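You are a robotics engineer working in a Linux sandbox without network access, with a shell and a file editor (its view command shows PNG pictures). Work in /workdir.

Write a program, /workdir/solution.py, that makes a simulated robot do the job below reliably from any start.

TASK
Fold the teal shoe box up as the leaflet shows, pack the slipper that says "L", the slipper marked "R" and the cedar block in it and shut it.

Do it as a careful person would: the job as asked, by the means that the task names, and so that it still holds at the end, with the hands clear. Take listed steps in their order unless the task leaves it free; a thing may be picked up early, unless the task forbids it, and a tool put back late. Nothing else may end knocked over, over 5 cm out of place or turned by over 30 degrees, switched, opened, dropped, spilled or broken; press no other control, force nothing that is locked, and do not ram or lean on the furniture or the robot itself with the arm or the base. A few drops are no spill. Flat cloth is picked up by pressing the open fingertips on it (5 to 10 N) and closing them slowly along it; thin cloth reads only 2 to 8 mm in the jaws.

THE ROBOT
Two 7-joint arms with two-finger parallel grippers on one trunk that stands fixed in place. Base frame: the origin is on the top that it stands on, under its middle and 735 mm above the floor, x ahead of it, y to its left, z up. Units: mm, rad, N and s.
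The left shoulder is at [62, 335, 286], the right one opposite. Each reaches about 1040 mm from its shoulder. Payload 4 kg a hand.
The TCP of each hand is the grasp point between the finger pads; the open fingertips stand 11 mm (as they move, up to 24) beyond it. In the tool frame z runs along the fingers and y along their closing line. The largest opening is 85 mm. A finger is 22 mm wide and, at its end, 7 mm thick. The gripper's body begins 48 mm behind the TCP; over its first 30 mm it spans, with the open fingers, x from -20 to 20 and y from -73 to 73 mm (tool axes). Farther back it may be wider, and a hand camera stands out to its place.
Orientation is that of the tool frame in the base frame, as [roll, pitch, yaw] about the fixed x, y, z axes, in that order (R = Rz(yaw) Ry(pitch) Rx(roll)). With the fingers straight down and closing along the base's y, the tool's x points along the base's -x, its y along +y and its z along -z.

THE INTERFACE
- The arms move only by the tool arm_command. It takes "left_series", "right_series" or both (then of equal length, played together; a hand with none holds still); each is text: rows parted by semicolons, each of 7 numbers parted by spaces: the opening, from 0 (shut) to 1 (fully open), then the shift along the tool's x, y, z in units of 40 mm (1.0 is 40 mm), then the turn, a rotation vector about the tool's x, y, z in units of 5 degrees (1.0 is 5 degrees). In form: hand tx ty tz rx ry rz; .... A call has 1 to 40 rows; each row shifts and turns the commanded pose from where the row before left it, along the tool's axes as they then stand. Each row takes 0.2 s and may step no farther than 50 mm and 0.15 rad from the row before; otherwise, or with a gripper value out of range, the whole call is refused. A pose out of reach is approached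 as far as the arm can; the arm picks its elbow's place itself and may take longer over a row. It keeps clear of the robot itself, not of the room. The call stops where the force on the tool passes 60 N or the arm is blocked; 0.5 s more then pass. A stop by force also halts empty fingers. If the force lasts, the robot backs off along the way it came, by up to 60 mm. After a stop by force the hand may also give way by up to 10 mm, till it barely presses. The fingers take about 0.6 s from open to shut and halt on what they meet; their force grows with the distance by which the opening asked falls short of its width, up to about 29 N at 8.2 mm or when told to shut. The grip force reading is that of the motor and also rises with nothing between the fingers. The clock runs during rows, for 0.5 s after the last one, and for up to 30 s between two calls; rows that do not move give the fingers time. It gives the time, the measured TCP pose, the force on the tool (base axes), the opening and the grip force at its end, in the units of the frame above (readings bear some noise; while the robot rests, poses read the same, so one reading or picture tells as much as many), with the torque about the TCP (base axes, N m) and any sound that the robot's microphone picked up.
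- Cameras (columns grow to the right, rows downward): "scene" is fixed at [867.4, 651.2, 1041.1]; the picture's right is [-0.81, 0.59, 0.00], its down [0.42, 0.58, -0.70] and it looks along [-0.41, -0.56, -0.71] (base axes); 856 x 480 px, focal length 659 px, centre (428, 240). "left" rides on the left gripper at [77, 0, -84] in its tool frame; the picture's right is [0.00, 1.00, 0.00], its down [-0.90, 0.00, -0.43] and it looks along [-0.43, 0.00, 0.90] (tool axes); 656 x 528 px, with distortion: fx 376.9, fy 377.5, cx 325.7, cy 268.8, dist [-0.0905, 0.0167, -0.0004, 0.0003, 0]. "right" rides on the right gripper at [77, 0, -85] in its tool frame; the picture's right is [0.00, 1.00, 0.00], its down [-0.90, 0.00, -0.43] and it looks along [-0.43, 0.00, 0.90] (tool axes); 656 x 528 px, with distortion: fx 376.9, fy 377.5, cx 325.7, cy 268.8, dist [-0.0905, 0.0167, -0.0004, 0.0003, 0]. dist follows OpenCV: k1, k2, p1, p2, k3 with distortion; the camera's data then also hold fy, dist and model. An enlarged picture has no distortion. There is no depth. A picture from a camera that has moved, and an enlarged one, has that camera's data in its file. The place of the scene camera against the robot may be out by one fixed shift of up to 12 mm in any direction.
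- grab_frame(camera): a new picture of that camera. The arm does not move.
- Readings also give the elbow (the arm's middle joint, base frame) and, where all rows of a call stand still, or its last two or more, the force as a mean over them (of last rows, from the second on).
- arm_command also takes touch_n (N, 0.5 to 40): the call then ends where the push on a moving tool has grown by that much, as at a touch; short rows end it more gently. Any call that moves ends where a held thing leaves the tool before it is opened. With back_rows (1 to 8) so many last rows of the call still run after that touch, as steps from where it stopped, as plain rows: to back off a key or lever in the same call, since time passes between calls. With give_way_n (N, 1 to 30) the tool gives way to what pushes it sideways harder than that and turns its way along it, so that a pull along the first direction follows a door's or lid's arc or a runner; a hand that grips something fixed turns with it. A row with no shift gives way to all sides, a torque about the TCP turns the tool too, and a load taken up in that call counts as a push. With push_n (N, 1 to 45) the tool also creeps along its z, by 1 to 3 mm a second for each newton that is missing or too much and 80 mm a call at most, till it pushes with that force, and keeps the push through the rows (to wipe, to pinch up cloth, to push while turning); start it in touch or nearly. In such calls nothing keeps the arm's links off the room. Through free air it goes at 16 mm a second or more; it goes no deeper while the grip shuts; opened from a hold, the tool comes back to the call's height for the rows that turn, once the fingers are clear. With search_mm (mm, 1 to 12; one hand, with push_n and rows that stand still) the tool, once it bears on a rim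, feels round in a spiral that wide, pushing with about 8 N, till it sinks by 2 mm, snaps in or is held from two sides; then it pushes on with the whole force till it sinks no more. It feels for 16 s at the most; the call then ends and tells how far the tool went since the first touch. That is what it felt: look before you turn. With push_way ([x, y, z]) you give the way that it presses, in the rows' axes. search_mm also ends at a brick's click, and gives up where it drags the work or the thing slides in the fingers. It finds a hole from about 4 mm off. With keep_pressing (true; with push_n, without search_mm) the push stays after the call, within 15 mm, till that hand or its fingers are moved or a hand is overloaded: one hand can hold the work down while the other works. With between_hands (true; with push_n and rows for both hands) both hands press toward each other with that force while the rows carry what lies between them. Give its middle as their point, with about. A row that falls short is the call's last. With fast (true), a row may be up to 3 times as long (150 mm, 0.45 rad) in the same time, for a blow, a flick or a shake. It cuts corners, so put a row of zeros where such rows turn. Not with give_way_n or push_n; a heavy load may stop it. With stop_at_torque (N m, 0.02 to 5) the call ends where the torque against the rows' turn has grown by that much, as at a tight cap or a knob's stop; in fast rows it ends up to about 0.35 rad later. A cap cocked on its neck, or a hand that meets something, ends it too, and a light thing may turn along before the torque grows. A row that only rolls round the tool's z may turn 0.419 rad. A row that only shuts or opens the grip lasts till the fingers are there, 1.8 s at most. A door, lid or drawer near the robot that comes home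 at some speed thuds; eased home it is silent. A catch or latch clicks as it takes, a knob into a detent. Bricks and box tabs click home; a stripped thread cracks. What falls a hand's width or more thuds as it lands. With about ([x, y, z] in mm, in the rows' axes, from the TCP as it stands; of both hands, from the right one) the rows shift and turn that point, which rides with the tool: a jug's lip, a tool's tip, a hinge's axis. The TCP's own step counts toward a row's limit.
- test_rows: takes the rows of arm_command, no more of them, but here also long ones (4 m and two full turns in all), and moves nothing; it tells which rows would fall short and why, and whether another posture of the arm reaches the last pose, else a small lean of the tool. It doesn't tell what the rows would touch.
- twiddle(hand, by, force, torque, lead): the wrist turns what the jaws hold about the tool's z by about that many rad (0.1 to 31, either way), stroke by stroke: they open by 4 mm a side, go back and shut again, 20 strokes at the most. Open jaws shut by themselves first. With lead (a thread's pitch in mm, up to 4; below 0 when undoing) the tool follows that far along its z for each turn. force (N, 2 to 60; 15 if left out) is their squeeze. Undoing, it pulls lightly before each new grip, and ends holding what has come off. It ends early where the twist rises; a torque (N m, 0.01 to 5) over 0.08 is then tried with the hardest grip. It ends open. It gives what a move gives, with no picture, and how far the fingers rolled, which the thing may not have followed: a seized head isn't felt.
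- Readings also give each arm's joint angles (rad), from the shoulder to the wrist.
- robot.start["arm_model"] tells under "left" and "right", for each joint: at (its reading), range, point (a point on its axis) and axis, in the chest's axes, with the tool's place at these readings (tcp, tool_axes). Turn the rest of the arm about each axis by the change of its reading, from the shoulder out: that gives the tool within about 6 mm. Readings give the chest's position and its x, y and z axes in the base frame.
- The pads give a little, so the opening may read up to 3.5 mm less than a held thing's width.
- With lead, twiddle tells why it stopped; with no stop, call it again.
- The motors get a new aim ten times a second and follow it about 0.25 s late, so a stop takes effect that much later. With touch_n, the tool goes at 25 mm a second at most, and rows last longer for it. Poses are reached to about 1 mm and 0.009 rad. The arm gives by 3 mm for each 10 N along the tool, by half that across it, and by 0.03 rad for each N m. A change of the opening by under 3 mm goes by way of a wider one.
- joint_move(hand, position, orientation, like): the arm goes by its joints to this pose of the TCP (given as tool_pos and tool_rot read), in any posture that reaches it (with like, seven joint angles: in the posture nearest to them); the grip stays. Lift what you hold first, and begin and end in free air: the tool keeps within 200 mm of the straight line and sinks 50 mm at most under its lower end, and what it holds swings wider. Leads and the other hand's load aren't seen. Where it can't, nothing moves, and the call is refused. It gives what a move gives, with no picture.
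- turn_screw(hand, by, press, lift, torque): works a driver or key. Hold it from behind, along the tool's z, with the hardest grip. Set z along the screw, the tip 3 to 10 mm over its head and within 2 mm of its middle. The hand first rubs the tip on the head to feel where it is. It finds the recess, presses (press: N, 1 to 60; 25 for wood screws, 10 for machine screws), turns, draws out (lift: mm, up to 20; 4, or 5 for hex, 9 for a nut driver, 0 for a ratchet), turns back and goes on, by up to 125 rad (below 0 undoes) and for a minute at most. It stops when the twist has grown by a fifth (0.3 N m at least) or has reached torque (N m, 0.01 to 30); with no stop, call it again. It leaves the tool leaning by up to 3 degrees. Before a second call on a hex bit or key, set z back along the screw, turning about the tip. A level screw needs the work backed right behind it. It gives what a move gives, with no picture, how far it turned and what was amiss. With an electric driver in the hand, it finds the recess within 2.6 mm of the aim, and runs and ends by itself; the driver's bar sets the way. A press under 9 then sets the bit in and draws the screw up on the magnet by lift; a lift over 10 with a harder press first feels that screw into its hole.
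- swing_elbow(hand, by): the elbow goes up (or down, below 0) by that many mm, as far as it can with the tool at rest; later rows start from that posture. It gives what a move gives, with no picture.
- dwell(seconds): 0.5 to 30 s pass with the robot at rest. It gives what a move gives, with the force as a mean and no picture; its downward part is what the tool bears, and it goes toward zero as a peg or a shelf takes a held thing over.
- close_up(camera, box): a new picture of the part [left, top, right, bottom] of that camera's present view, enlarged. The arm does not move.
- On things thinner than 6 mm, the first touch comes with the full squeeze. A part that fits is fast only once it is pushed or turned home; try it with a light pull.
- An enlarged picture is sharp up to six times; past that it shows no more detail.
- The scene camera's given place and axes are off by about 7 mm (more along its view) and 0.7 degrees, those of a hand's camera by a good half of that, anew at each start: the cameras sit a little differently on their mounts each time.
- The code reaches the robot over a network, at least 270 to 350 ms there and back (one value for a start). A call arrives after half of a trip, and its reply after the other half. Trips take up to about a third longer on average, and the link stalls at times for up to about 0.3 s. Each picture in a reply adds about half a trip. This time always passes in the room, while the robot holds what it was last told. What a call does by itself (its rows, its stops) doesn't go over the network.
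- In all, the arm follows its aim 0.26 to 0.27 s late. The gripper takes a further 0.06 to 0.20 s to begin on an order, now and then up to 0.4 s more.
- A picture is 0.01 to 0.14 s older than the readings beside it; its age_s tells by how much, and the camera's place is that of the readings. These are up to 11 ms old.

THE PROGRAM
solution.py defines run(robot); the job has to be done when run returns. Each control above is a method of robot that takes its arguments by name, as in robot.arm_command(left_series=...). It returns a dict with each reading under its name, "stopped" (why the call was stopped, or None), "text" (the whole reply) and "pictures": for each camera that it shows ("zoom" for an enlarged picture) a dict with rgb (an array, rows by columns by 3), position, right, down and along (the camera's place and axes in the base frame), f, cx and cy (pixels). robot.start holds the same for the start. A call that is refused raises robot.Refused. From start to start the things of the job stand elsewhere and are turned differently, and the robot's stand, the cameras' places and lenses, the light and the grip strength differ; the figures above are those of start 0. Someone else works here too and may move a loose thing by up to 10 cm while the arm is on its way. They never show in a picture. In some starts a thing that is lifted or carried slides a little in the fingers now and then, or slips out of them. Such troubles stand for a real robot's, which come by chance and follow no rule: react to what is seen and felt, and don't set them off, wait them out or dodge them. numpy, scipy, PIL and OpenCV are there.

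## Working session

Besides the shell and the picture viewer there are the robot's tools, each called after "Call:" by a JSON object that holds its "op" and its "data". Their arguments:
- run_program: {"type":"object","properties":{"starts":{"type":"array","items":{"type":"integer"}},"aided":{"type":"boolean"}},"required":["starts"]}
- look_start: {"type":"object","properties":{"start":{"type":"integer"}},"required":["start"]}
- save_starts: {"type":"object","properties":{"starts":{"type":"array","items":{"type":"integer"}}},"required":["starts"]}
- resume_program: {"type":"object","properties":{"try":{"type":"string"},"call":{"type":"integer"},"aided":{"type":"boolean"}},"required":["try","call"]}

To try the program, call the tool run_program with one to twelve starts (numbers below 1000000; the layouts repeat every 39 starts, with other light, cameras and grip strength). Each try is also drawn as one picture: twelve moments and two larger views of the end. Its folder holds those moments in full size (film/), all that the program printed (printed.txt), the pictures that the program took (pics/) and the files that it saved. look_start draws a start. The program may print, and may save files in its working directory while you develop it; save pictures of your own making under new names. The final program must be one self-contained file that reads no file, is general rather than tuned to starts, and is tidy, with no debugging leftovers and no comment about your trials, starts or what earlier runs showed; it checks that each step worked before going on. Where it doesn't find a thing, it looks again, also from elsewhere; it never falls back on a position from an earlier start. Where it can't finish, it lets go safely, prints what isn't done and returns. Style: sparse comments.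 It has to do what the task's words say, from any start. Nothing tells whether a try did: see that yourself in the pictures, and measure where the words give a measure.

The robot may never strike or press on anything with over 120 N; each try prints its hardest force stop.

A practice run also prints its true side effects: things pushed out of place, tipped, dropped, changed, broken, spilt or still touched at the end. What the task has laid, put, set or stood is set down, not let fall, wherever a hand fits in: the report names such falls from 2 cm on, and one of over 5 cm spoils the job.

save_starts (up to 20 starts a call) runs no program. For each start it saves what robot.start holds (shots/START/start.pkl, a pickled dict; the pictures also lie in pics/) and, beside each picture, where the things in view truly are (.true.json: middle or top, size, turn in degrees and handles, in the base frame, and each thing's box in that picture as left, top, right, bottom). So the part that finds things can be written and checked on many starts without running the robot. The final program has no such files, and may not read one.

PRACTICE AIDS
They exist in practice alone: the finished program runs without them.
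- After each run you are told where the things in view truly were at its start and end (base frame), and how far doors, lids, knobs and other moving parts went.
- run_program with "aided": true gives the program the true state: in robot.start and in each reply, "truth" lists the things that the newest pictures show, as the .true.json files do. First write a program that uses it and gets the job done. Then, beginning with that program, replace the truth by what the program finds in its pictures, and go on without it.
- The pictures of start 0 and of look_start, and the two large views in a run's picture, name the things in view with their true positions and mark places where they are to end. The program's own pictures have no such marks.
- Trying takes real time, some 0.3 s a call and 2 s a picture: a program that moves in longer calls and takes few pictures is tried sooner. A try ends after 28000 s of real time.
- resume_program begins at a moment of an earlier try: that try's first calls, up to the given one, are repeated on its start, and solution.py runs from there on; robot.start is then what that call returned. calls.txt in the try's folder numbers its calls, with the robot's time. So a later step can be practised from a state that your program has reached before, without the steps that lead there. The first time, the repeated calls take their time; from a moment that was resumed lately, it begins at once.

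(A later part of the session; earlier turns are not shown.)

View /tmp/m.png

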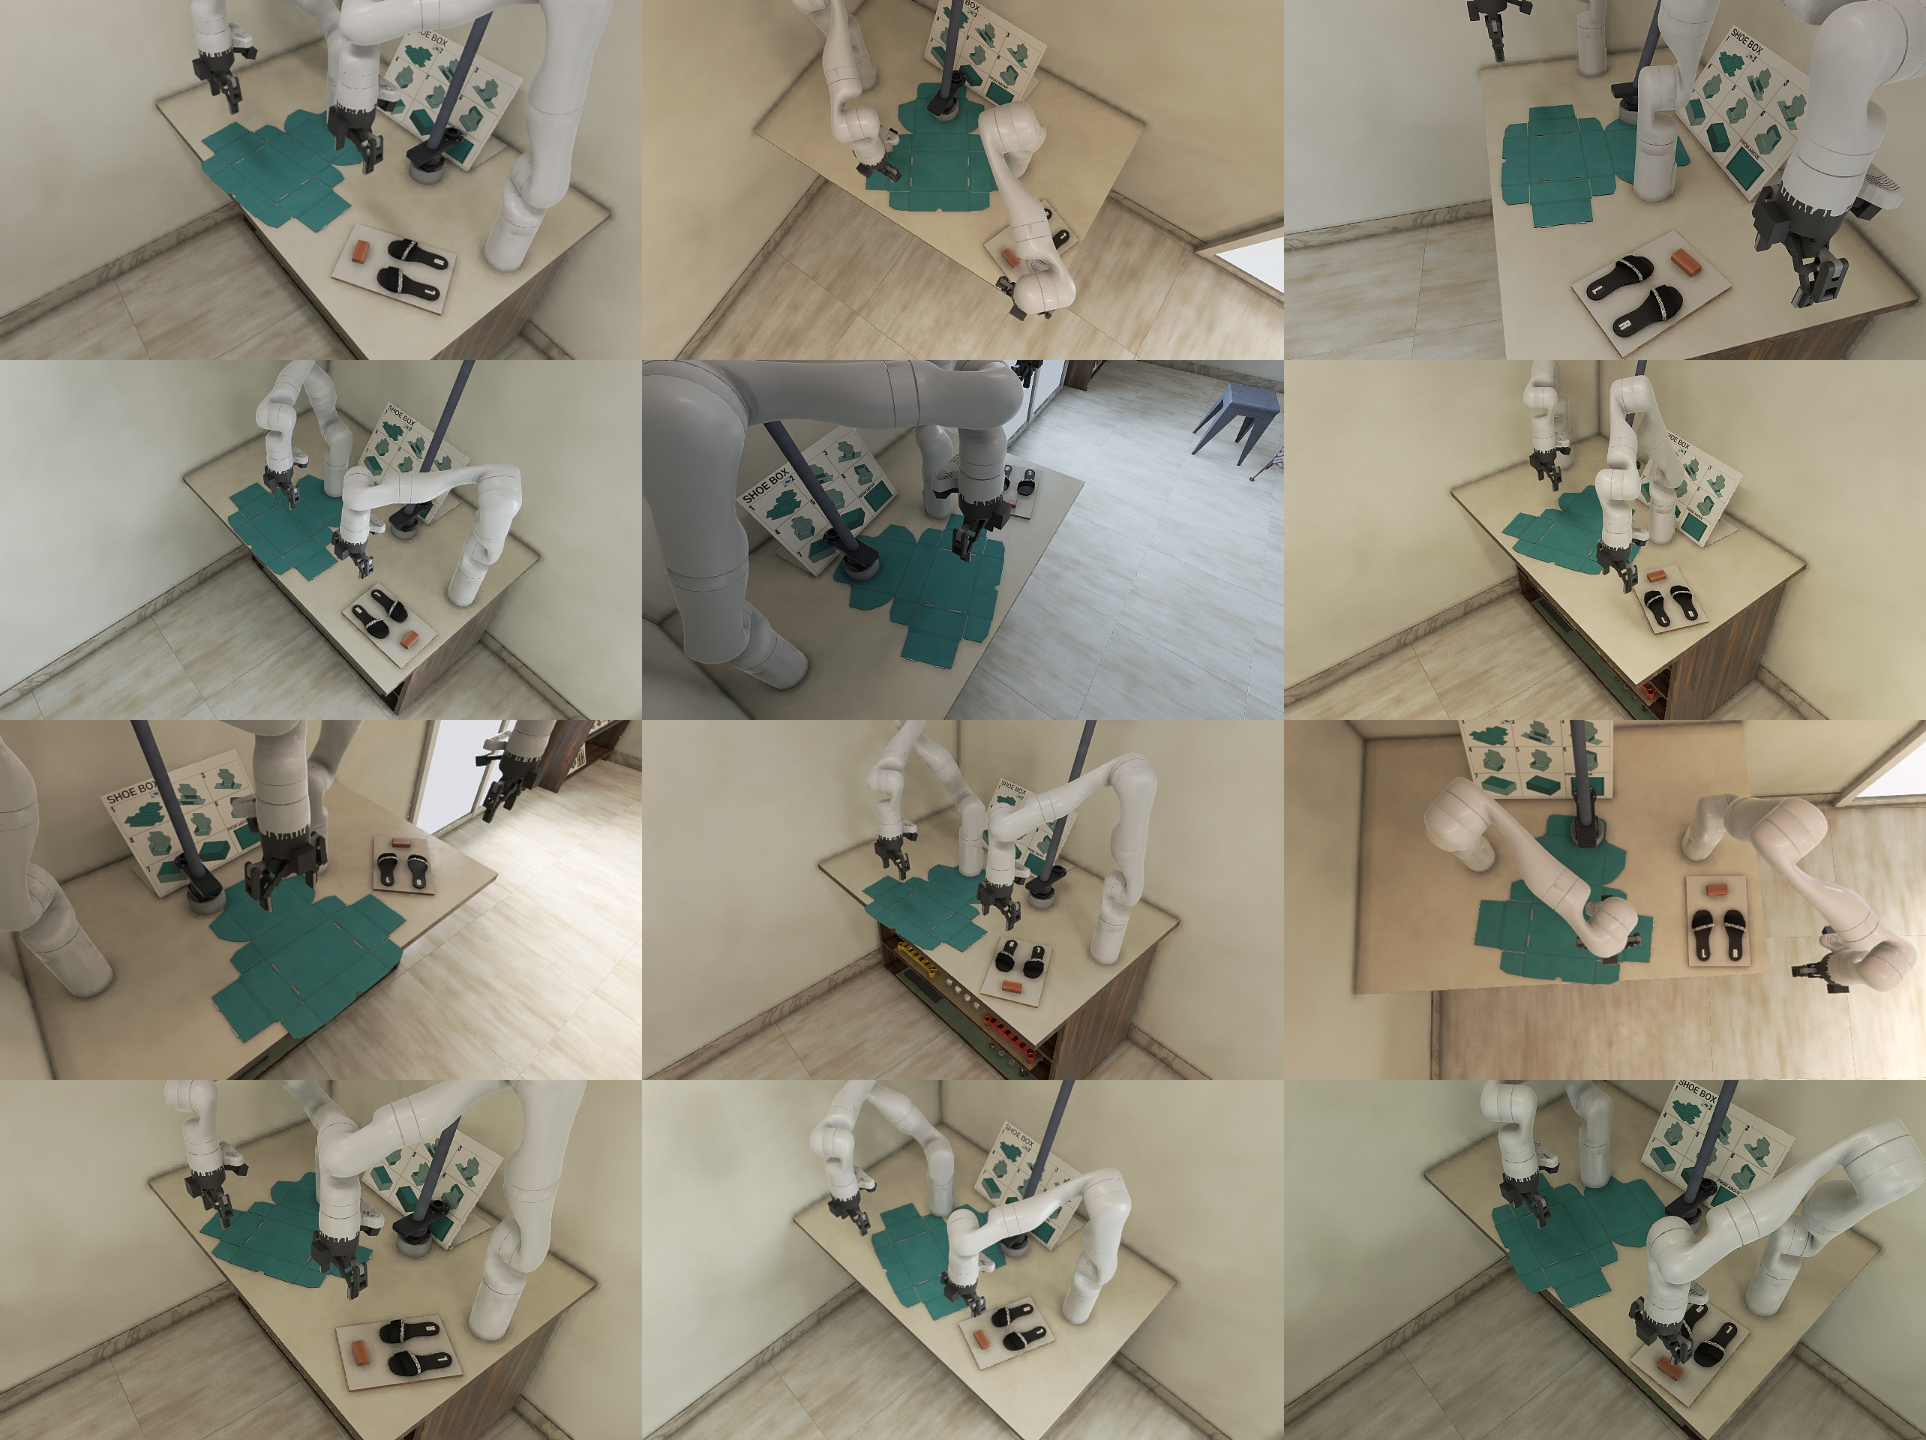

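```bash
cd /workdir; cat > tab.py <<'E'
import json,pickle,numpy as np
for i in range(39):
    T={}
    for c in ['scene','left','right']:
        for t in json.load(open(f'shots/{i}/pics/000_{c}.true.json'))['things']:
            T[(t['name'],tuple(t.get('centre',t.get('top'))))]=t
    d=pickle.load(open(f'shots/{i}/start.pkl','rb'))
    s=f'{i:2d} '
    for nm in ['teal shoe box','slipper','cedar block','white work board']:
        for (n,c),t in T.items():
            if n==nm: s+=f"{n[:3]} {[int(x) for x in c[:2]]} {[int(x) for x in t['size']]} y{t['yaw']:.0f} | "
    print(s, 'L',np.round(d['left_tool_pos']),'R',np.round(d['right_tool_pos']), d['arm_model']['left']['point'][0], d['chest position'])
    if i in (1,6): 
        for k,t in T.items(): print('    ',t)
E
python3 tab.py; cat shots/*/pics/*.true.json | grep -o '"name": "[^"]*"' | sort | uniq -c
```

```text
 0 tea [363, -275] [216, 148, 3] y98 | sli [315, 255] [152, 64, 34] y-58 | sli [235, 206] [152, 64, 34] y-61 | ced [345, 115] [60, 30, 17] y-145 | whi [298, 192] [180, 270, 8] y-149 |  L [366.  88. 333.] R [ 479. -258.  320.] [60.0, 330.0, -128.3] [-0.0, 0.2, 285.8]
 1 tea [216, 119] [216, 148, 3] y122 | sli [240, 579] [152, 64, 34] y-20 | sli [206, 492] [152, 64, 34] y-23 | ced [349, 487] [60, 30, 17] y-107 | whi [265, 519] [180, 270, 8] y-111 |  L [475. 552. 324.] R [375.  31. 254.] [60.0, 330.0, -128.3] [-0.1, 0.0, 285.8]
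     {'name': 'teal shoe box', 'centre': [216.0, 119.0, 2.0], 'size': [216.0, 148.0, 3.0], 'yaw': 122.0, 'tilt': 0, 'foot_top_z': [0.0, 3.0], 'box': [269, -14, 607, 149]}
     {'name': 'slipper', 'centre': [240.0, 579.0, 25.0], 'size': [152.0, 64.0, 34.0], 'yaw': -20.0, 'tilt': 0, 'foot_top_z': [8.0, 42.0]}
     {'name': 'teal shoe box inside', 'top': [213.0, 117.0, 3.0], 'size': [172.0, 121.0], 'yaw': 122.0}
     {'name': 'slipper', 'centre': [206.0, 492.0, 25.0], 'size': [152.0, 64.0, 34.0], 'yaw': -23.0, 'tilt': 0, 'foot_top_z': [8.0, 42.0]}
     {'name': 'cedar block', 'centre': [349.0, 487.0, 17.0], 'size': [60.0, 30.0, 17.0], 'yaw': -107.0, 'tilt': 0, 'foot_top_z': [8.0, 25.0]}
     {'name': 'teal shoe box left front ear', 'centre': [382.0, 60.0, 2.0], 'handles': [[394.0, 34.0, 2.0]], 'moves': 'turns', 'axis': [-0.85, -0.53, 0.0], 'pivot': [366.0, 90.0, 2.0], 'now': -0.0, 'shut_open': [90.0, 0.0], 'box': [304, 144, 405, 233]}
     {'name': 'teal shoe box left outer wall', 'centre': [293.0, -4.0, 2.0], 'moves': 'turns', 'axis': [-0.85, -0.53, 0.0], 'pivot': [274.0, 27.0, 2.0], 'now': 0.0, 'shut_open': [90.0, 0.0], 'box': [183, -14, 364, 190]}
     {'name': 'teal shoe box left wall top', 'centre': [315.0, -37.0, 2.0], 'moves': 'turns', 'axis': [-0.85, -0.53, 0.0], 'pivot': [313.0, -34.0, 2.0], 'now': 0.0, 'shut_open': [90.0, 0.0], 'box': [181, 34, 292, 189]}
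     {'name': 'teal shoe box left inner wall', 'centre': [336.0, -71.0, 2.0], 'handles': [[351.0, -95.0, 2.0]], 'moves': 'turns', 'axis': [-0.85, -0.53, 0.0], 'pivot': [316.0, -40.0, 2.0], 'now': 0.0, 'shut_open': [90.0, 0.0], 'box': [120, 39, 286, 227]}
     {'name': 'teal shoe box front wall', 'centre': [309.0, 178.0, 2.0], 'moves': 'turns', 'axis': [0.53, -0.85, 0.0], 'pivot': [279.0, 158.0, 2.0], 'now': 0.0, 'shut_open': [90.0, 0.0], 'box': [365, -10, 625, 213]}
     {'name': 'teal shoe box left back ear', 'centre': [198.0, -57.0, 2.0], 'handles': [[216.0, -78.0, 2.0]], 'moves': 'turns', 'axis': [-0.85, -0.53, 0.0], 'pivot': [178.0, -29.0, 2.0], 'now': 0.0, 'shut_open': [90.0, 0.0], 'box': [169, -13, 240, 22]}
     {'name': 'teal shoe box back wall', 'centre': [122.0, 60.0, 2.0], 'moves': 'turns', 'axis': [-0.53, 0.85, 0.0], 'pivot': [154.0, 80.0, 2.0], 'now': -0.0, 'shut_open': [90.0, 0.0]}
     {'name': 'white work board', 'centre': [265.0, 519.0, 4.0], 'size': [180.0, 270.0, 8.0], 'yaw': -111.0, 'tilt': 0, 'foot_top_z': [0.0, 8.0]}
     {'name': 'teal shoe box right front ear', 'centre': [235.0, 295.0, 2.0], 'handles': [[216.0, 316.0, 2.0]], 'moves': 'turns', 'axis': [0.85, 0.53, 0.0], 'pivot': [254.0, 267.0, 2.0], 'now': -0.0, 'shut_open': [90.0, 0.0], 'box': [596, -4, 664, 86]}
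     {'name': 'teal shoe box left lid wing', 'centre': [96.0, -104.0, 2.0], 'handles': [[97.0, -136.0, 2.0]], 'moves': 'turns', 'axis': [-0.85, -0.53, 0.0], 'pivot': [83.0, -79.0, 2.0], 'now': 0.0, 'shut_open': [90.0, 0.0]}
     {'name': 'teal shoe box right outer wall', 'centre': [139.0, 242.0, 2.0], 'moves': 'turns', 'axis': [0.85, 0.53, 0.0], 'pivot': [158.0, 211.0, 2.0], 'now': 0.0, 'shut_open': [90.0, 0.0]}
 2 tea [270, 136] [216, 148, 3] y84 | sli [215, 577] [152, 64, 34] y-160 | sli [184, 666] [152, 64, 34] y-163 | ced [72, 577] [60, 30, 17] y113 | whi [157, 607] [180, 270, 8] y109 |  L [ 65. 802. 275.] R [376.  12. 266.] [60.0, 330.0, -128.3] [0.1, 0.1, 285.9]
 3 tea [355, -311] [216, 148, 3] y89 | sli [284, 202] [152, 64, 34] y93 | sli [378, 205] [152, 64, 34] y90 | ced [326, 338] [60, 30, 17] y6 | whi [329, 248] [180, 270, 8] y2 |  L [434. 152. 332.] R [ 426. -174.  335.] [60.0, 330.0, -128.3] [0.2, -0.1, 285.7]
 4 tea [256, 116] [216, 148, 3] y109 | sli [267, 625] [152, 64, 34] y-74 | sli [177, 601] [152, 64, 34] y-77 | ced [257, 483] [60, 30, 17] y-161 | whi [234, 570] [180, 270, 8] y-165 |  L [169. 663. 329.] R [372.  60. 330.] [60.0, 330.0, -128.3] [-0.0, 0.2, 286.0]
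 5 tea [336, 134] [216, 148, 3] y119 | sli [321, 599] [152, 64, 34] y-111 | sli [235, 634] [152, 64, 34] y-114 | ced [227, 492] [60, 30, 17] y162 |  L [495. 599. 248.] R [370.  66. 234.] [60.0, 330.0, -128.3] [0.1, -0.1, 285.8]
 6 tea [340, 126] [216, 148, 3] y91 | sli [228, 494] [152, 64, 34] y135 | sli [295, 559] [152, 64, 34] y132 | ced [168, 624] [60, 30, 17] y48 | whi [230, 559] [180, 270, 8] y44 |  L [434. 614. 270.] R [375.  34. 304.] [60.0, 330.0, -128.3] [-0.1, 0.0, 285.6]
     {'name': 'teal shoe box', 'centre': [340.0, 126.0, 2.0], 'size': [216.0, 148.0, 3.0], 'yaw': 91.0, 'tilt': 0, 'foot_top_z': [0.0, 3.0], 'box': [304, 51, 545, 216]}
     {'name': 'slipper', 'centre': [228.0, 494.0, 25.0], 'size': [152.0, 64.0, 34.0], 'yaw': 135.0, 'tilt': 0, 'foot_top_z': [8.0, 42.0]}
     {'name': 'teal shoe box inside', 'top': [336.0, 126.0, 3.0], 'size': [172.0, 121.0], 'yaw': 91.0}
     {'name': 'slipper', 'centre': [295.0, 559.0, 25.0], 'size': [152.0, 64.0, 34.0], 'yaw': 132.0, 'tilt': 0, 'foot_top_z': [8.0, 42.0]}
     {'name': 'cedar block', 'centre': [168.0, 624.0, 17.0], 'size': [60.0, 30.0, 17.0], 'yaw': 48.0, 'tilt': 0, 'foot_top_z': [8.0, 25.0]}
     {'name': 'teal shoe box left outer wall', 'centre': [343.0, -19.0, 2.0], 'moves': 'turns', 'axis': [-1.0, -0.02, 0.0], 'pivot': [342.0, 18.0, 2.0], 'now': 0.0, 'shut_open': [90.0, 0.0], 'box': [220, 55, 310, 217]}
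     {'name': 'teal shoe box left front ear', 'centre': [452.0, -10.0, 2.0], 'handles': [[449.0, -38.0, 2.0]], 'moves': 'turns', 'axis': [-1.0, -0.02, 0.0], 'pivot': [453.0, 24.0, 2.0], 'now': -0.0, 'shut_open': [90.0, 0.0], 'box': [247, 216, 315, 274]}
     {'name': 'teal shoe box left wall top', 'centre': [344.0, -59.0, 2.0], 'moves': 'turns', 'axis': [-1.0, -0.02, 0.0], 'pivot': [344.0, -55.0, 2.0], 'now': 0.0, 'shut_open': [90.0, 0.0], 'box': [214, 62, 241, 213]}
     {'name': 'teal shoe box front wall', 'centre': [450.0, 129.0, 2.0], 'moves': 'turns', 'axis': [0.02, -1.0, 0.0], 'pivot': [414.0, 128.0, 2.0], 'now': 0.0, 'shut_open': [90.0, 0.0], 'box': [312, 211, 510, 276]}
     {'name': 'teal shoe box left inner wall', 'centre': [345.0, -98.0, 2.0], 'handles': [[346.0, -126.0, 2.0]], 'moves': 'turns', 'axis': [-1.0, -0.02, 0.0], 'pivot': [344.0, -62.0, 2.0], 'now': 0.0, 'shut_open': [90.0, 0.0], 'box': [138, 63, 236, 214]}
     {'name': 'teal shoe box left back ear', 'centre': [234.0, -15.0, 2.0], 'handles': [[238.0, -43.0, 2.0]], 'moves': 'turns', 'axis': [-1.0, -0.02, 0.0], 'pivot': [231.0, 19.0, 2.0], 'now': 0.0, 'shut_open': [90.0, 0.0], 'box': [222, -15, 309, 56]}
     {'name': 'white work board', 'centre': [230.0, 559.0, 4.0], 'size': [180.0, 270.0, 8.0], 'yaw': 44.0, 'tilt': 0, 'foot_top_z': [0.0, 8.0]}
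     {'name': 'teal shoe box back wall', 'centre': [229.0, 123.0, 2.0], 'moves': 'turns', 'axis': [-0.02, 1.0, 0.0], 'pivot': [266.0, 124.0, 2.0], 'now': -0.0, 'shut_open': [90.0, 0.0], 'box': [305, -15, 550, 63]}
     {'name': 'teal shoe box right outer wall', 'centre': [336.0, 271.0, 2.0], 'moves': 'turns', 'axis': [1.0, 0.02, 0.0], 'pivot': [337.0, 234.0, 2.0], 'now': 0.0, 'shut_open': [90.0, 0.0], 'box': [508, 53, 621, 215]}
     {'name': 'teal shoe box right front ear', 'centre': [446.0, 267.0, 2.0], 'handles': [[441.0, 295.0, 2.0]], 'moves': 'turns', 'axis': [1.0, 0.02, 0.0], 'pivot': [448.0, 234.0, 2.0], 'now': 0.0, 'shut_open': [90.0, 0.0], 'box': [498, 213, 570, 271]}
     {'name': 'teal shoe box right inner wall', 'centre': [334.0, 350.0, 2.0], 'handles': [[334.0, 378.0, 2.0]], 'moves': 'turns', 'axis': [1.0, 0.02, 0.0], 'pivot': [335.0, 314.0, 2.0], 'now': 0.0, 'shut_open': [90.0, 0.0], 'box': [578, 61, 669, 211]}
 7 tea [371, -261] [216, 148, 3] y97 | sli [265, 204] [152, 64, 34] y31 | sli [312, 123] [152, 64, 34] y28 | ced [405, 231] [60, 30, 17] y-56 | whi [327, 186] [180, 270, 8] y-60 |  L [427. 171. 268.] R [ 488. -239.  247.] [60.0, 330.0, -128.3] [0.2, -0.0, 285.8]
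 8 tea [299, -83] [216, 148, 3] y81 | sli [334, 324] [152, 64, 34] y178 | sli [339, 418] [152, 64, 34] y175 | ced [201, 378] [60, 30, 17] y91 | whi [291, 373] [180, 270, 8] y87 |  L [459. 545. 245.] R [373.  45. 300.] [60.0, 330.0, -128.3] [-0.1, -0.0, 285.8]
 9 tea [295, -249] [216, 148, 3] y119 | sli [278, 313] [152, 64, 34] y-27 | sli [235, 230] [152, 64, 34] y-30 | ced [376, 209] [60, 30, 17] y-114 | whi [296, 251] [180, 270, 8] y-118 |  L [424. 178. 275.] R [ 506. -197.  242.] [60.0, 330.0, -128.3] [-0.1, 0.0, 285.8]
10 tea [273, -207] [216, 148, 3] y71 | sli [258, 275] [152, 64, 34] y-21 | sli [223, 189] [152, 64, 34] y-24 | ced [366, 181] [60, 30, 17] y-108 | whi [282, 215] [180, 270, 8] y-112 |  L [433. 156. 300.] R [ 484. -248.  335.] [60.0, 330.0, -128.3] [-0.0, -0.1, 285.8]
11 tea [313, -247] [216, 148, 3] y72 | sli [253, 327] [152, 64, 34] y5 | sli [259, 234] [152, 64, 34] y2 | ced [391, 290] [60, 30, 17] y-82 | whi [301, 284] [180, 270, 8] y-86 |  L [460. 289. 238.] R [ 432. -159.  254.] [60.0, 330.0, -128.3] [-0.0, 0.1, 285.8]
12 tea [318, -258] [216, 148, 3] y99 | sli [271, 266] [152, 64, 34] y17 | sli [297, 176] [152, 64, 34] y14 | ced [413, 259] [60, 30, 17] y-70 | whi [327, 234] [180, 270, 8] y-74 |  L [442. 125. 244.] R [ 494. -228.  271.] [60.0, 330.0, -128.3] [-0.0, 0.0, 285.7]
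13 tea [281, -198] [216, 148, 3] y141 | sli [271, 176] [152, 64, 34] y110 | sli [360, 206] [152, 64, 34] y107 | ced [272, 319] [60, 30, 17] y23 | whi [301, 233] [180, 270, 8] y19 |  L [402. 224. 340.] R [ 444. -119.  264.] [60.0, 330.0, -128.3] [0.1, 0.2, 285.9]
14 tea [280, -57] [216, 148, 3] y103 | sli [218, 381] [152, 64, 34] y21 | sli [250, 293] [152, 64, 34] y18 | ced [361, 383] [60, 30, 17] y-66 |  L [478. 544. 329.] R [374.  36. 233.] [60.0, 330.0, -128.3] [0.0, 0.0, 285.7]
15 tea [305, -294] [216, 148, 3] y77 | sli [303, 270] [152, 64, 34] y-39 | sli [242, 199] [152, 64, 34] y-42 | ced [375, 147] [60, 30, 17] y-126 | whi [307, 205] [180, 270, 8] y-130 |  L [450.  95. 291.] R [ 471. -271.  335.] [60.0, 330.0, -128.3] [-0.0, -0.0, 285.9]
16 tea [365, -222] [216, 148, 3] y110 | sli [254, 200] [152, 64, 34] y54 | sli [329, 144] [152, 64, 34] y51 | ced [373, 280] [60, 30, 17] y-33 | whi [319, 208] [180, 270, 8] y-37 |  L [436. 144. 286.] R [ 429. -165.  269.] [60.0, 330.0, -128.3] [0.1, 0.1, 285.6]
17 tea [198, 70] [216, 148, 3] y101 | sli [126, 545] [152, 64, 34] y67 | sli [211, 507] [152, 64, 34] y64 | ced [223, 649] [60, 30, 17] y-20 | whi [187, 567] [180, 270, 8] y-24 |  L [ 62. 677. 343.] R [376.  20. 295.] [60.0, 330.0, -128.3] [-0.1, 0.0, 285.7]
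18 tea [227, -268] [216, 148, 3] y101 | sli [346, 289] [152, 64, 34] y-107 | sli [257, 318] [152, 64, 34] y-110 | ced [260, 176] [60, 30, 17] y166 | whi [288, 261] [180, 270, 8] y162 |  L [441. 129. 324.] R [ 427. -171.  308.] [60.0, 330.0, -128.3] [-0.1, 0.0, 285.6]
19 tea [294, -143] [216, 148, 3] y85 | sli [245, 256] [152, 64, 34] y109 | sli [335, 284] [152, 64, 34] y106 | whi [276, 313] [180, 270, 8] y18 |  L [458. 428. 241.] R [460. -15. 239.] [60.0, 330.0, -128.3] [0.1, 0.0, 285.8]
20 tea [246, -138] [216, 148, 3] y109 | sli [306, 341] [152, 64, 34] y-71 | sli [217, 312] [152, 64, 34] y-74 | ced [304, 198] [60, 30, 17] y-158 | whi [276, 284] [180, 270, 8] y-162 |  L [450. 304. 279.] R [372. -53. 329.] [60.0, 330.0, -128.3] [-0.0, 0.0, 285.8]
21 tea [267, -248] [216, 148, 3] y121 | sli [234, 179] [152, 64, 34] y80 | sli [326, 161] [152, 64, 34] y77 | ced [306, 302] [60, 30, 17] y-7 | whi [289, 214] [180, 270, 8] y-11 |  L [440. 134. 340.] R [ 474. -267.  283.] [60.0, 330.0, -128.3] [-0.1, 0.0, 285.8]
22 tea [258, 83] [216, 148, 3] y110 | sli [151, 548] [152, 64, 34] y-167 | sli [131, 640] [152, 64, 34] y-170 | ced [9, 566] [60, 30, 17] y106 | whi [97, 585] [180, 270, 8] y102 |  L [ 62. 676. 320.] R [376.   2. 331.] [60.0, 330.0, -128.3] [0.1, -0.1, 285.8]
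23 tea [279, 217] [216, 148, 3] y87 | sli [204, 615] [152, 64, 34] y13 | sli [223, 523] [152, 64, 34] y10 | ced [346, 597] [60, 30, 17] y-74 | whi [258, 578] [180, 270, 8] y-78 |  L [401. 606. 234.] R [452.  85. 266.] [60.0, 330.0, -128.3] [-0.0, 0.0, 285.6]
24 tea [286, 60] [216, 148, 3] y70 | sli [219, 488] [152, 64, 34] y116 | sli [303, 528] [152, 64, 34] y113 | whi [242, 548] [180, 270, 8] y25 |  L [432. 454. 337.] R [376.  20. 306.] [60.0, 330.0, -128.3] [-0.1, 0.2, 285.7]
25 tea [325, 164] [216, 148, 3] y91 | sli [237, 649] [152, 64, 34] y-97 | sli [145, 662] [152, 64, 34] y-100 | ced [172, 522] [60, 30, 17] y176 | whi [185, 611] [180, 270, 8] y172 |  L [ 65. 801. 249.] R [374.  44. 269.] [60.0, 330.0, -128.3] [0.1, 0.2, 285.9]
26 tea [326, 125] [216, 148, 3] y74 | sli [237, 583] [152, 64, 34] y-148 | sli [189, 663] [152, 64, 34] y-151 | ced [97, 554] [60, 30, 17] y125 | whi [174, 600] [180, 270, 8] y121 |  L [ 62. 677. 325.] R [371.  64. 252.] [60.0, 330.0, -128.3] [0.1, -0.2, 286.0]
27 tea [326, -142] [216, 148, 3] y84 | sli [327, 270] [152, 64, 34] y174 | sli [339, 363] [152, 64, 34] y171 | ced [199, 333] [60, 30, 17] y87 | whi [288, 322] [180, 270, 8] y83 |  L [543. 393. 255.] R [376. -17. 264.] [60.0, 330.0, -128.3] [0.0, 0.2, 285.9]
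28 tea [294, -246] [216, 148, 3] y75 | sli [279, 242] [152, 64, 34] y55 | sli [355, 186] [152, 64, 34] y52 | ced [397, 323] [60, 30, 17] y-32 | whi [344, 250] [180, 270, 8] y-36 |  L [494. 226. 248.] R [ 428. -168.  325.] [60.0, 330.0, -128.3] [-0.1, -0.0, 285.8]
29 tea [319, -151] [216, 148, 3] y100 | sli [201, 277] [152, 64, 34] y72 | sli [289, 246] [152, 64, 34] y69 | ced [290, 389] [60, 30, 17] y-15 | whi [260, 304] [180, 270, 8] y-19 |  L [546. 520. 239.] R [375. -31. 339.] [60.0, 330.0, -128.3] [0.1, -0.1, 285.9]
30 tea [354, -176] [216, 148, 3] y118 | sli [421, 284] [152, 64, 34] y-88 | sli [327, 283] [152, 64, 34] y-91 | ced [376, 149] [60, 30, 17] y-175 | whi [375, 239] [180, 270, 8] y-179 |  L [496. 319. 248.] R [ 431. -160.  269.] [60.0, 330.0, -128.3] [-0.0, -0.0, 285.8]
31 tea [377, -202] [216, 148, 3] y76 | sli [192, 148] [152, 64, 34] y82 | sli [284, 134] [152, 64, 34] y79 | ced [258, 274] [60, 30, 17] y-5 | whi [245, 185] [180, 270, 8] y-9 |  L [424. 179. 337.] R [ 479. -258.  341.] [60.0, 330.0, -128.3] [-0.0, 0.1, 285.8]
32 tea [300, 171] [216, 148, 3] y91 | sli [180, 558] [152, 64, 34] y16 | sli [204, 468] [152, 64, 34] y13 | ced [322, 548] [60, 30, 17] y-71 | whi [235, 524] [180, 270, 8] y-75 |  L [422. 543. 260.] R [376.  17. 235.] [60.0, 330.0, -128.3] [0.1, 0.0, 285.8]
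33 tea [270, 160] [216, 148, 3] y104 | sli [219, 648] [152, 64, 34] y-73 | sli [129, 623] [152, 64, 34] y-76 | ced [211, 505] [60, 30, 17] y-160 | whi [186, 592] [180, 270, 8] y-164 |  L [ 62. 676. 327.] R [374.  37. 264.] [60.0, 330.0, -128.3] [-0.1, 0.1, 285.8]
34 tea [331, -258] [216, 148, 3] y118 | sli [351, 246] [152, 64, 34] y-85 | sli [258, 240] [152, 64, 34] y-88 | ced [313, 108] [60, 30, 17] y-172 | whi [308, 198] [180, 270, 8] y-176 |  L [443. 123. 330.] R [ 486. -243.  254.] [60.0, 330.0, -128.3] [-0.0, 0.0, 285.7]
35 tea [329, -294] [216, 148, 3] y69 | sli [355, 163] [152, 64, 34] y-146 | sli [303, 241] [152, 64, 34] y-149 | ced [216, 128] [60, 30, 17] y127 | whi [291, 177] [180, 270, 8] y123 |  L [538.  76. 319.] R [ 463. -284.  330.] [60.0, 330.0, -128.3] [-0.0, 0.1, 285.9]
36 tea [154, 124] [216, 148, 3] y-80 | sli [285, -304] [152, 64, 34] y-80 | sli [193, -318] [152, 64, 34] y-83 | ced [259, -445] [60, 30, 17] y-167 | whi [246, -356] [180, 270, 8] y-171 |  L [452. -82. 277.] R [ 487. -574.  246.] [60.0, 330.0, -128.3] [0.0, 0.2, 286.1]
37 tea [321, -252] [216, 148, 3] y114 | sli [267, 330] [152, 64, 34] y14 | sli [288, 239] [152, 64, 34] y11 | ced [409, 315] [60, 30, 17] y-73 | whi [322, 294] [180, 270, 8] y-77 |  L [462. 287. 298.] R [ 496. -223.  241.] [60.0, 330.0, -128.3] [0.1, 0.1, 285.8]
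38 tea [231, 126] [216, 148, 3] y70 | sli [189, 602] [152, 64, 34] y-16 | sli [162, 512] [152, 64, 34] y-19 | ced [304, 517] [60, 30, 17] y-103 | whi [218, 544] [180, 270, 8] y-107 |  L [208. 782. 239.] R [450.  91. 261.] [60.0, 330.0, -128.3] [-0.1, -0.2, 285.8]
      3 "name": "box leaflet"
    111 "name": "cedar block"
    234 "name": "slipper"
    108 "name": "teal shoe box back wall"
    114 "name": "teal shoe box front wall"
    114 "name": "teal shoe box inside"
     60 "name": "teal shoe box left back ear"
    114 "name": "teal shoe box left front ear"
     69 "name": "teal shoe box left inner wall"
     15 "name": "teal shoe box left lid wing"
    114 "name": "teal shoe box left outer wall"
     93 "name": "teal shoe box left wall top"
      6 "name": "teal shoe box lid"
     42 "name": "teal shoe box right back ear"
    114 "name": "teal shoe box right front ear"
     72 "name": "teal shoe box right inner wall"
     21 "name": "teal shoe box right lid wing"
    114 "name": "teal shoe box right outer wall"
     99 "name": "teal shoe box right wall top"
      3 "name": "teal shoe box tuck flap"
    117 "name": "teal shoe box"
    111 "name": "white work board"
```

```bash
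cd /workdir; python3 -c "
import cv2,numpy as np
ims=[cv2.resize(cv2.imread(f'shots/{i}/pics/000_scene.png'),(642,360)) for i in range(39)]
for i,im in enumerate(ims): cv2.putText(im,str(i),(5,25),0,0.9,(0,0,255),2)
cv2.imwrite('/tmp/m.png',np.vstack([np.hstack(ims[i*3:i*3+3]) for i in range(4,8)]))
cv2.imwrite('/tmp/m2.png',np.vstack([np.hstack(ims[i*3:i*3+3]) for i in range(8,13)]))
"
grep -l 'tuck flap\|box lid"\|leaflet' shots/*/pics/*scene.true.json; python3 -c "
import json
for t in json.load(open('shots/36/pics/000_scene.true.json'))['things']: print(t)"
```

```text
shots/36/pics/000_scene.true.json
shots/5/pics/000_scene.true.json
{'name': 'teal shoe box', 'centre': [154.0, 124.0, 2.0], 'size': [216.0, 148.0, 3.0], 'yaw': -80.0, 'tilt': 0, 'foot_top_z': [0.0, 3.0], 'box': [283, 249, 374, 294]}
{'name': 'slipper', 'centre': [285.0, -304.0, 25.0], 'size': [152.0, 64.0, 34.0], 'yaw': -80.0, 'tilt': 0, 'foot_top_z': [8.0, 42.0], 'box': [449, 294, 502, 319]}
{'name': 'slipper', 'centre': [193.0, -318.0, 25.0], 'size': [152.0, 64.0, 34.0], 'yaw': -83.0, 'tilt': 0, 'foot_top_z': [8.0, 42.0], 'box': [445, 313, 486, 338]}
{'name': 'cedar block', 'centre': [259.0, -445.0, 17.0], 'size': [60.0, 30.0, 17.0], 'yaw': -167.0, 'tilt': 0, 'foot_top_z': [8.0, 25.0], 'box': [503, 321, 524, 342]}
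{'name': 'box leaflet', 'centre': [636.0, 53.0, 133.0], 'size': [420.0, 193.0, 265.0], 'yaw': -93.0, 'tilt': 0, 'foot_top_z': [0.0, 265.0], 'box': [390, 122, 524, 253]}
{'name': 'teal shoe box right lid wing', 'centre': [393.0, 38.0, 2.0], 'handles': [[413.0, 13.0, 2.0]], 'moves': 'turns', 'axis': [-0.99, -0.17, 0.0], 'pivot': [385.0, 65.0, 2.0], 'now': 0.0, 'shut_open': [90.0, 0.0], 'box': [387, 247, 399, 258]}
{'name': 'teal shoe box right back ear', 'centre': [285.0, 6.0, 2.0], 'handles': [[286.0, -23.0, 2.0]], 'moves': 'turns', 'axis': [-0.99, -0.17, 0.0], 'pivot': [282.0, 39.0, 2.0], 'now': 0.0, 'shut_open': [90.0, 0.0], 'box': [375, 258, 399, 275]}
{'name': 'teal shoe box lid', 'centre': [370.0, 161.0, 2.0], 'moves': 'turns', 'axis': [0.17, -0.99, 0.0], 'pivot': [299.0, 149.0, 2.0], 'now': 0.0, 'shut_open': [90.0, 0.0], 'box': [335, 220, 405, 257]}
{'name': 'teal shoe box right inner wall', 'centre': [192.0, -97.0, 2.0], 'handles': [[197.0, -125.0, 2.0]], 'moves': 'turns', 'axis': [-0.99, -0.17, 0.0], 'pivot': [186.0, -62.0, 2.0], 'now': 0.0, 'shut_open': [90.0, 0.0], 'box': [367, 278, 404, 311]}
{'name': 'teal shoe box tuck flap', 'centre': [474.0, 179.0, 2.0], 'handles': [[499.0, 183.0, 2.0]], 'moves': 'turns', 'axis': [0.17, -0.99, 0.0], 'pivot': [442.0, 173.0, 2.0], 'now': -0.0, 'shut_open': [90.0, 0.0], 'box': [364, 214, 420, 234]}
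{'name': 'teal shoe box right wall top', 'centre': [185.0, -58.0, 2.0], 'moves': 'turns', 'axis': [-0.99, -0.17, 0.0], 'pivot': [185.0, -55.0, 2.0], 'now': 0.0, 'shut_open': [90.0, 0.0], 'box': [365, 277, 397, 303]}
{'name': 'teal shoe box right outer wall', 'centre': [179.0, -19.0, 2.0], 'moves': 'turns', 'axis': [-0.99, -0.17, 0.0], 'pivot': [172.0, 17.0, 2.0], 'now': 0.0, 'shut_open': [90.0, 0.0], 'box': [342, 269, 396, 303]}
{'name': 'teal shoe box back wall', 'centre': [263.0, 143.0, 2.0], 'moves': 'turns', 'axis': [0.17, -0.99, 0.0], 'pivot': [227.0, 136.0, 2.0], 'now': -0.0, 'shut_open': [90.0, 0.0], 'box': [318, 239, 388, 269]}
{'name': 'white work board', 'centre': [246.0, -356.0, 4.0], 'size': [180.0, 270.0, 8.0], 'yaw': -171.0, 'tilt': 0, 'foot_top_z': [0.0, 8.0], 'box': [444, 289, 545, 363]}
```

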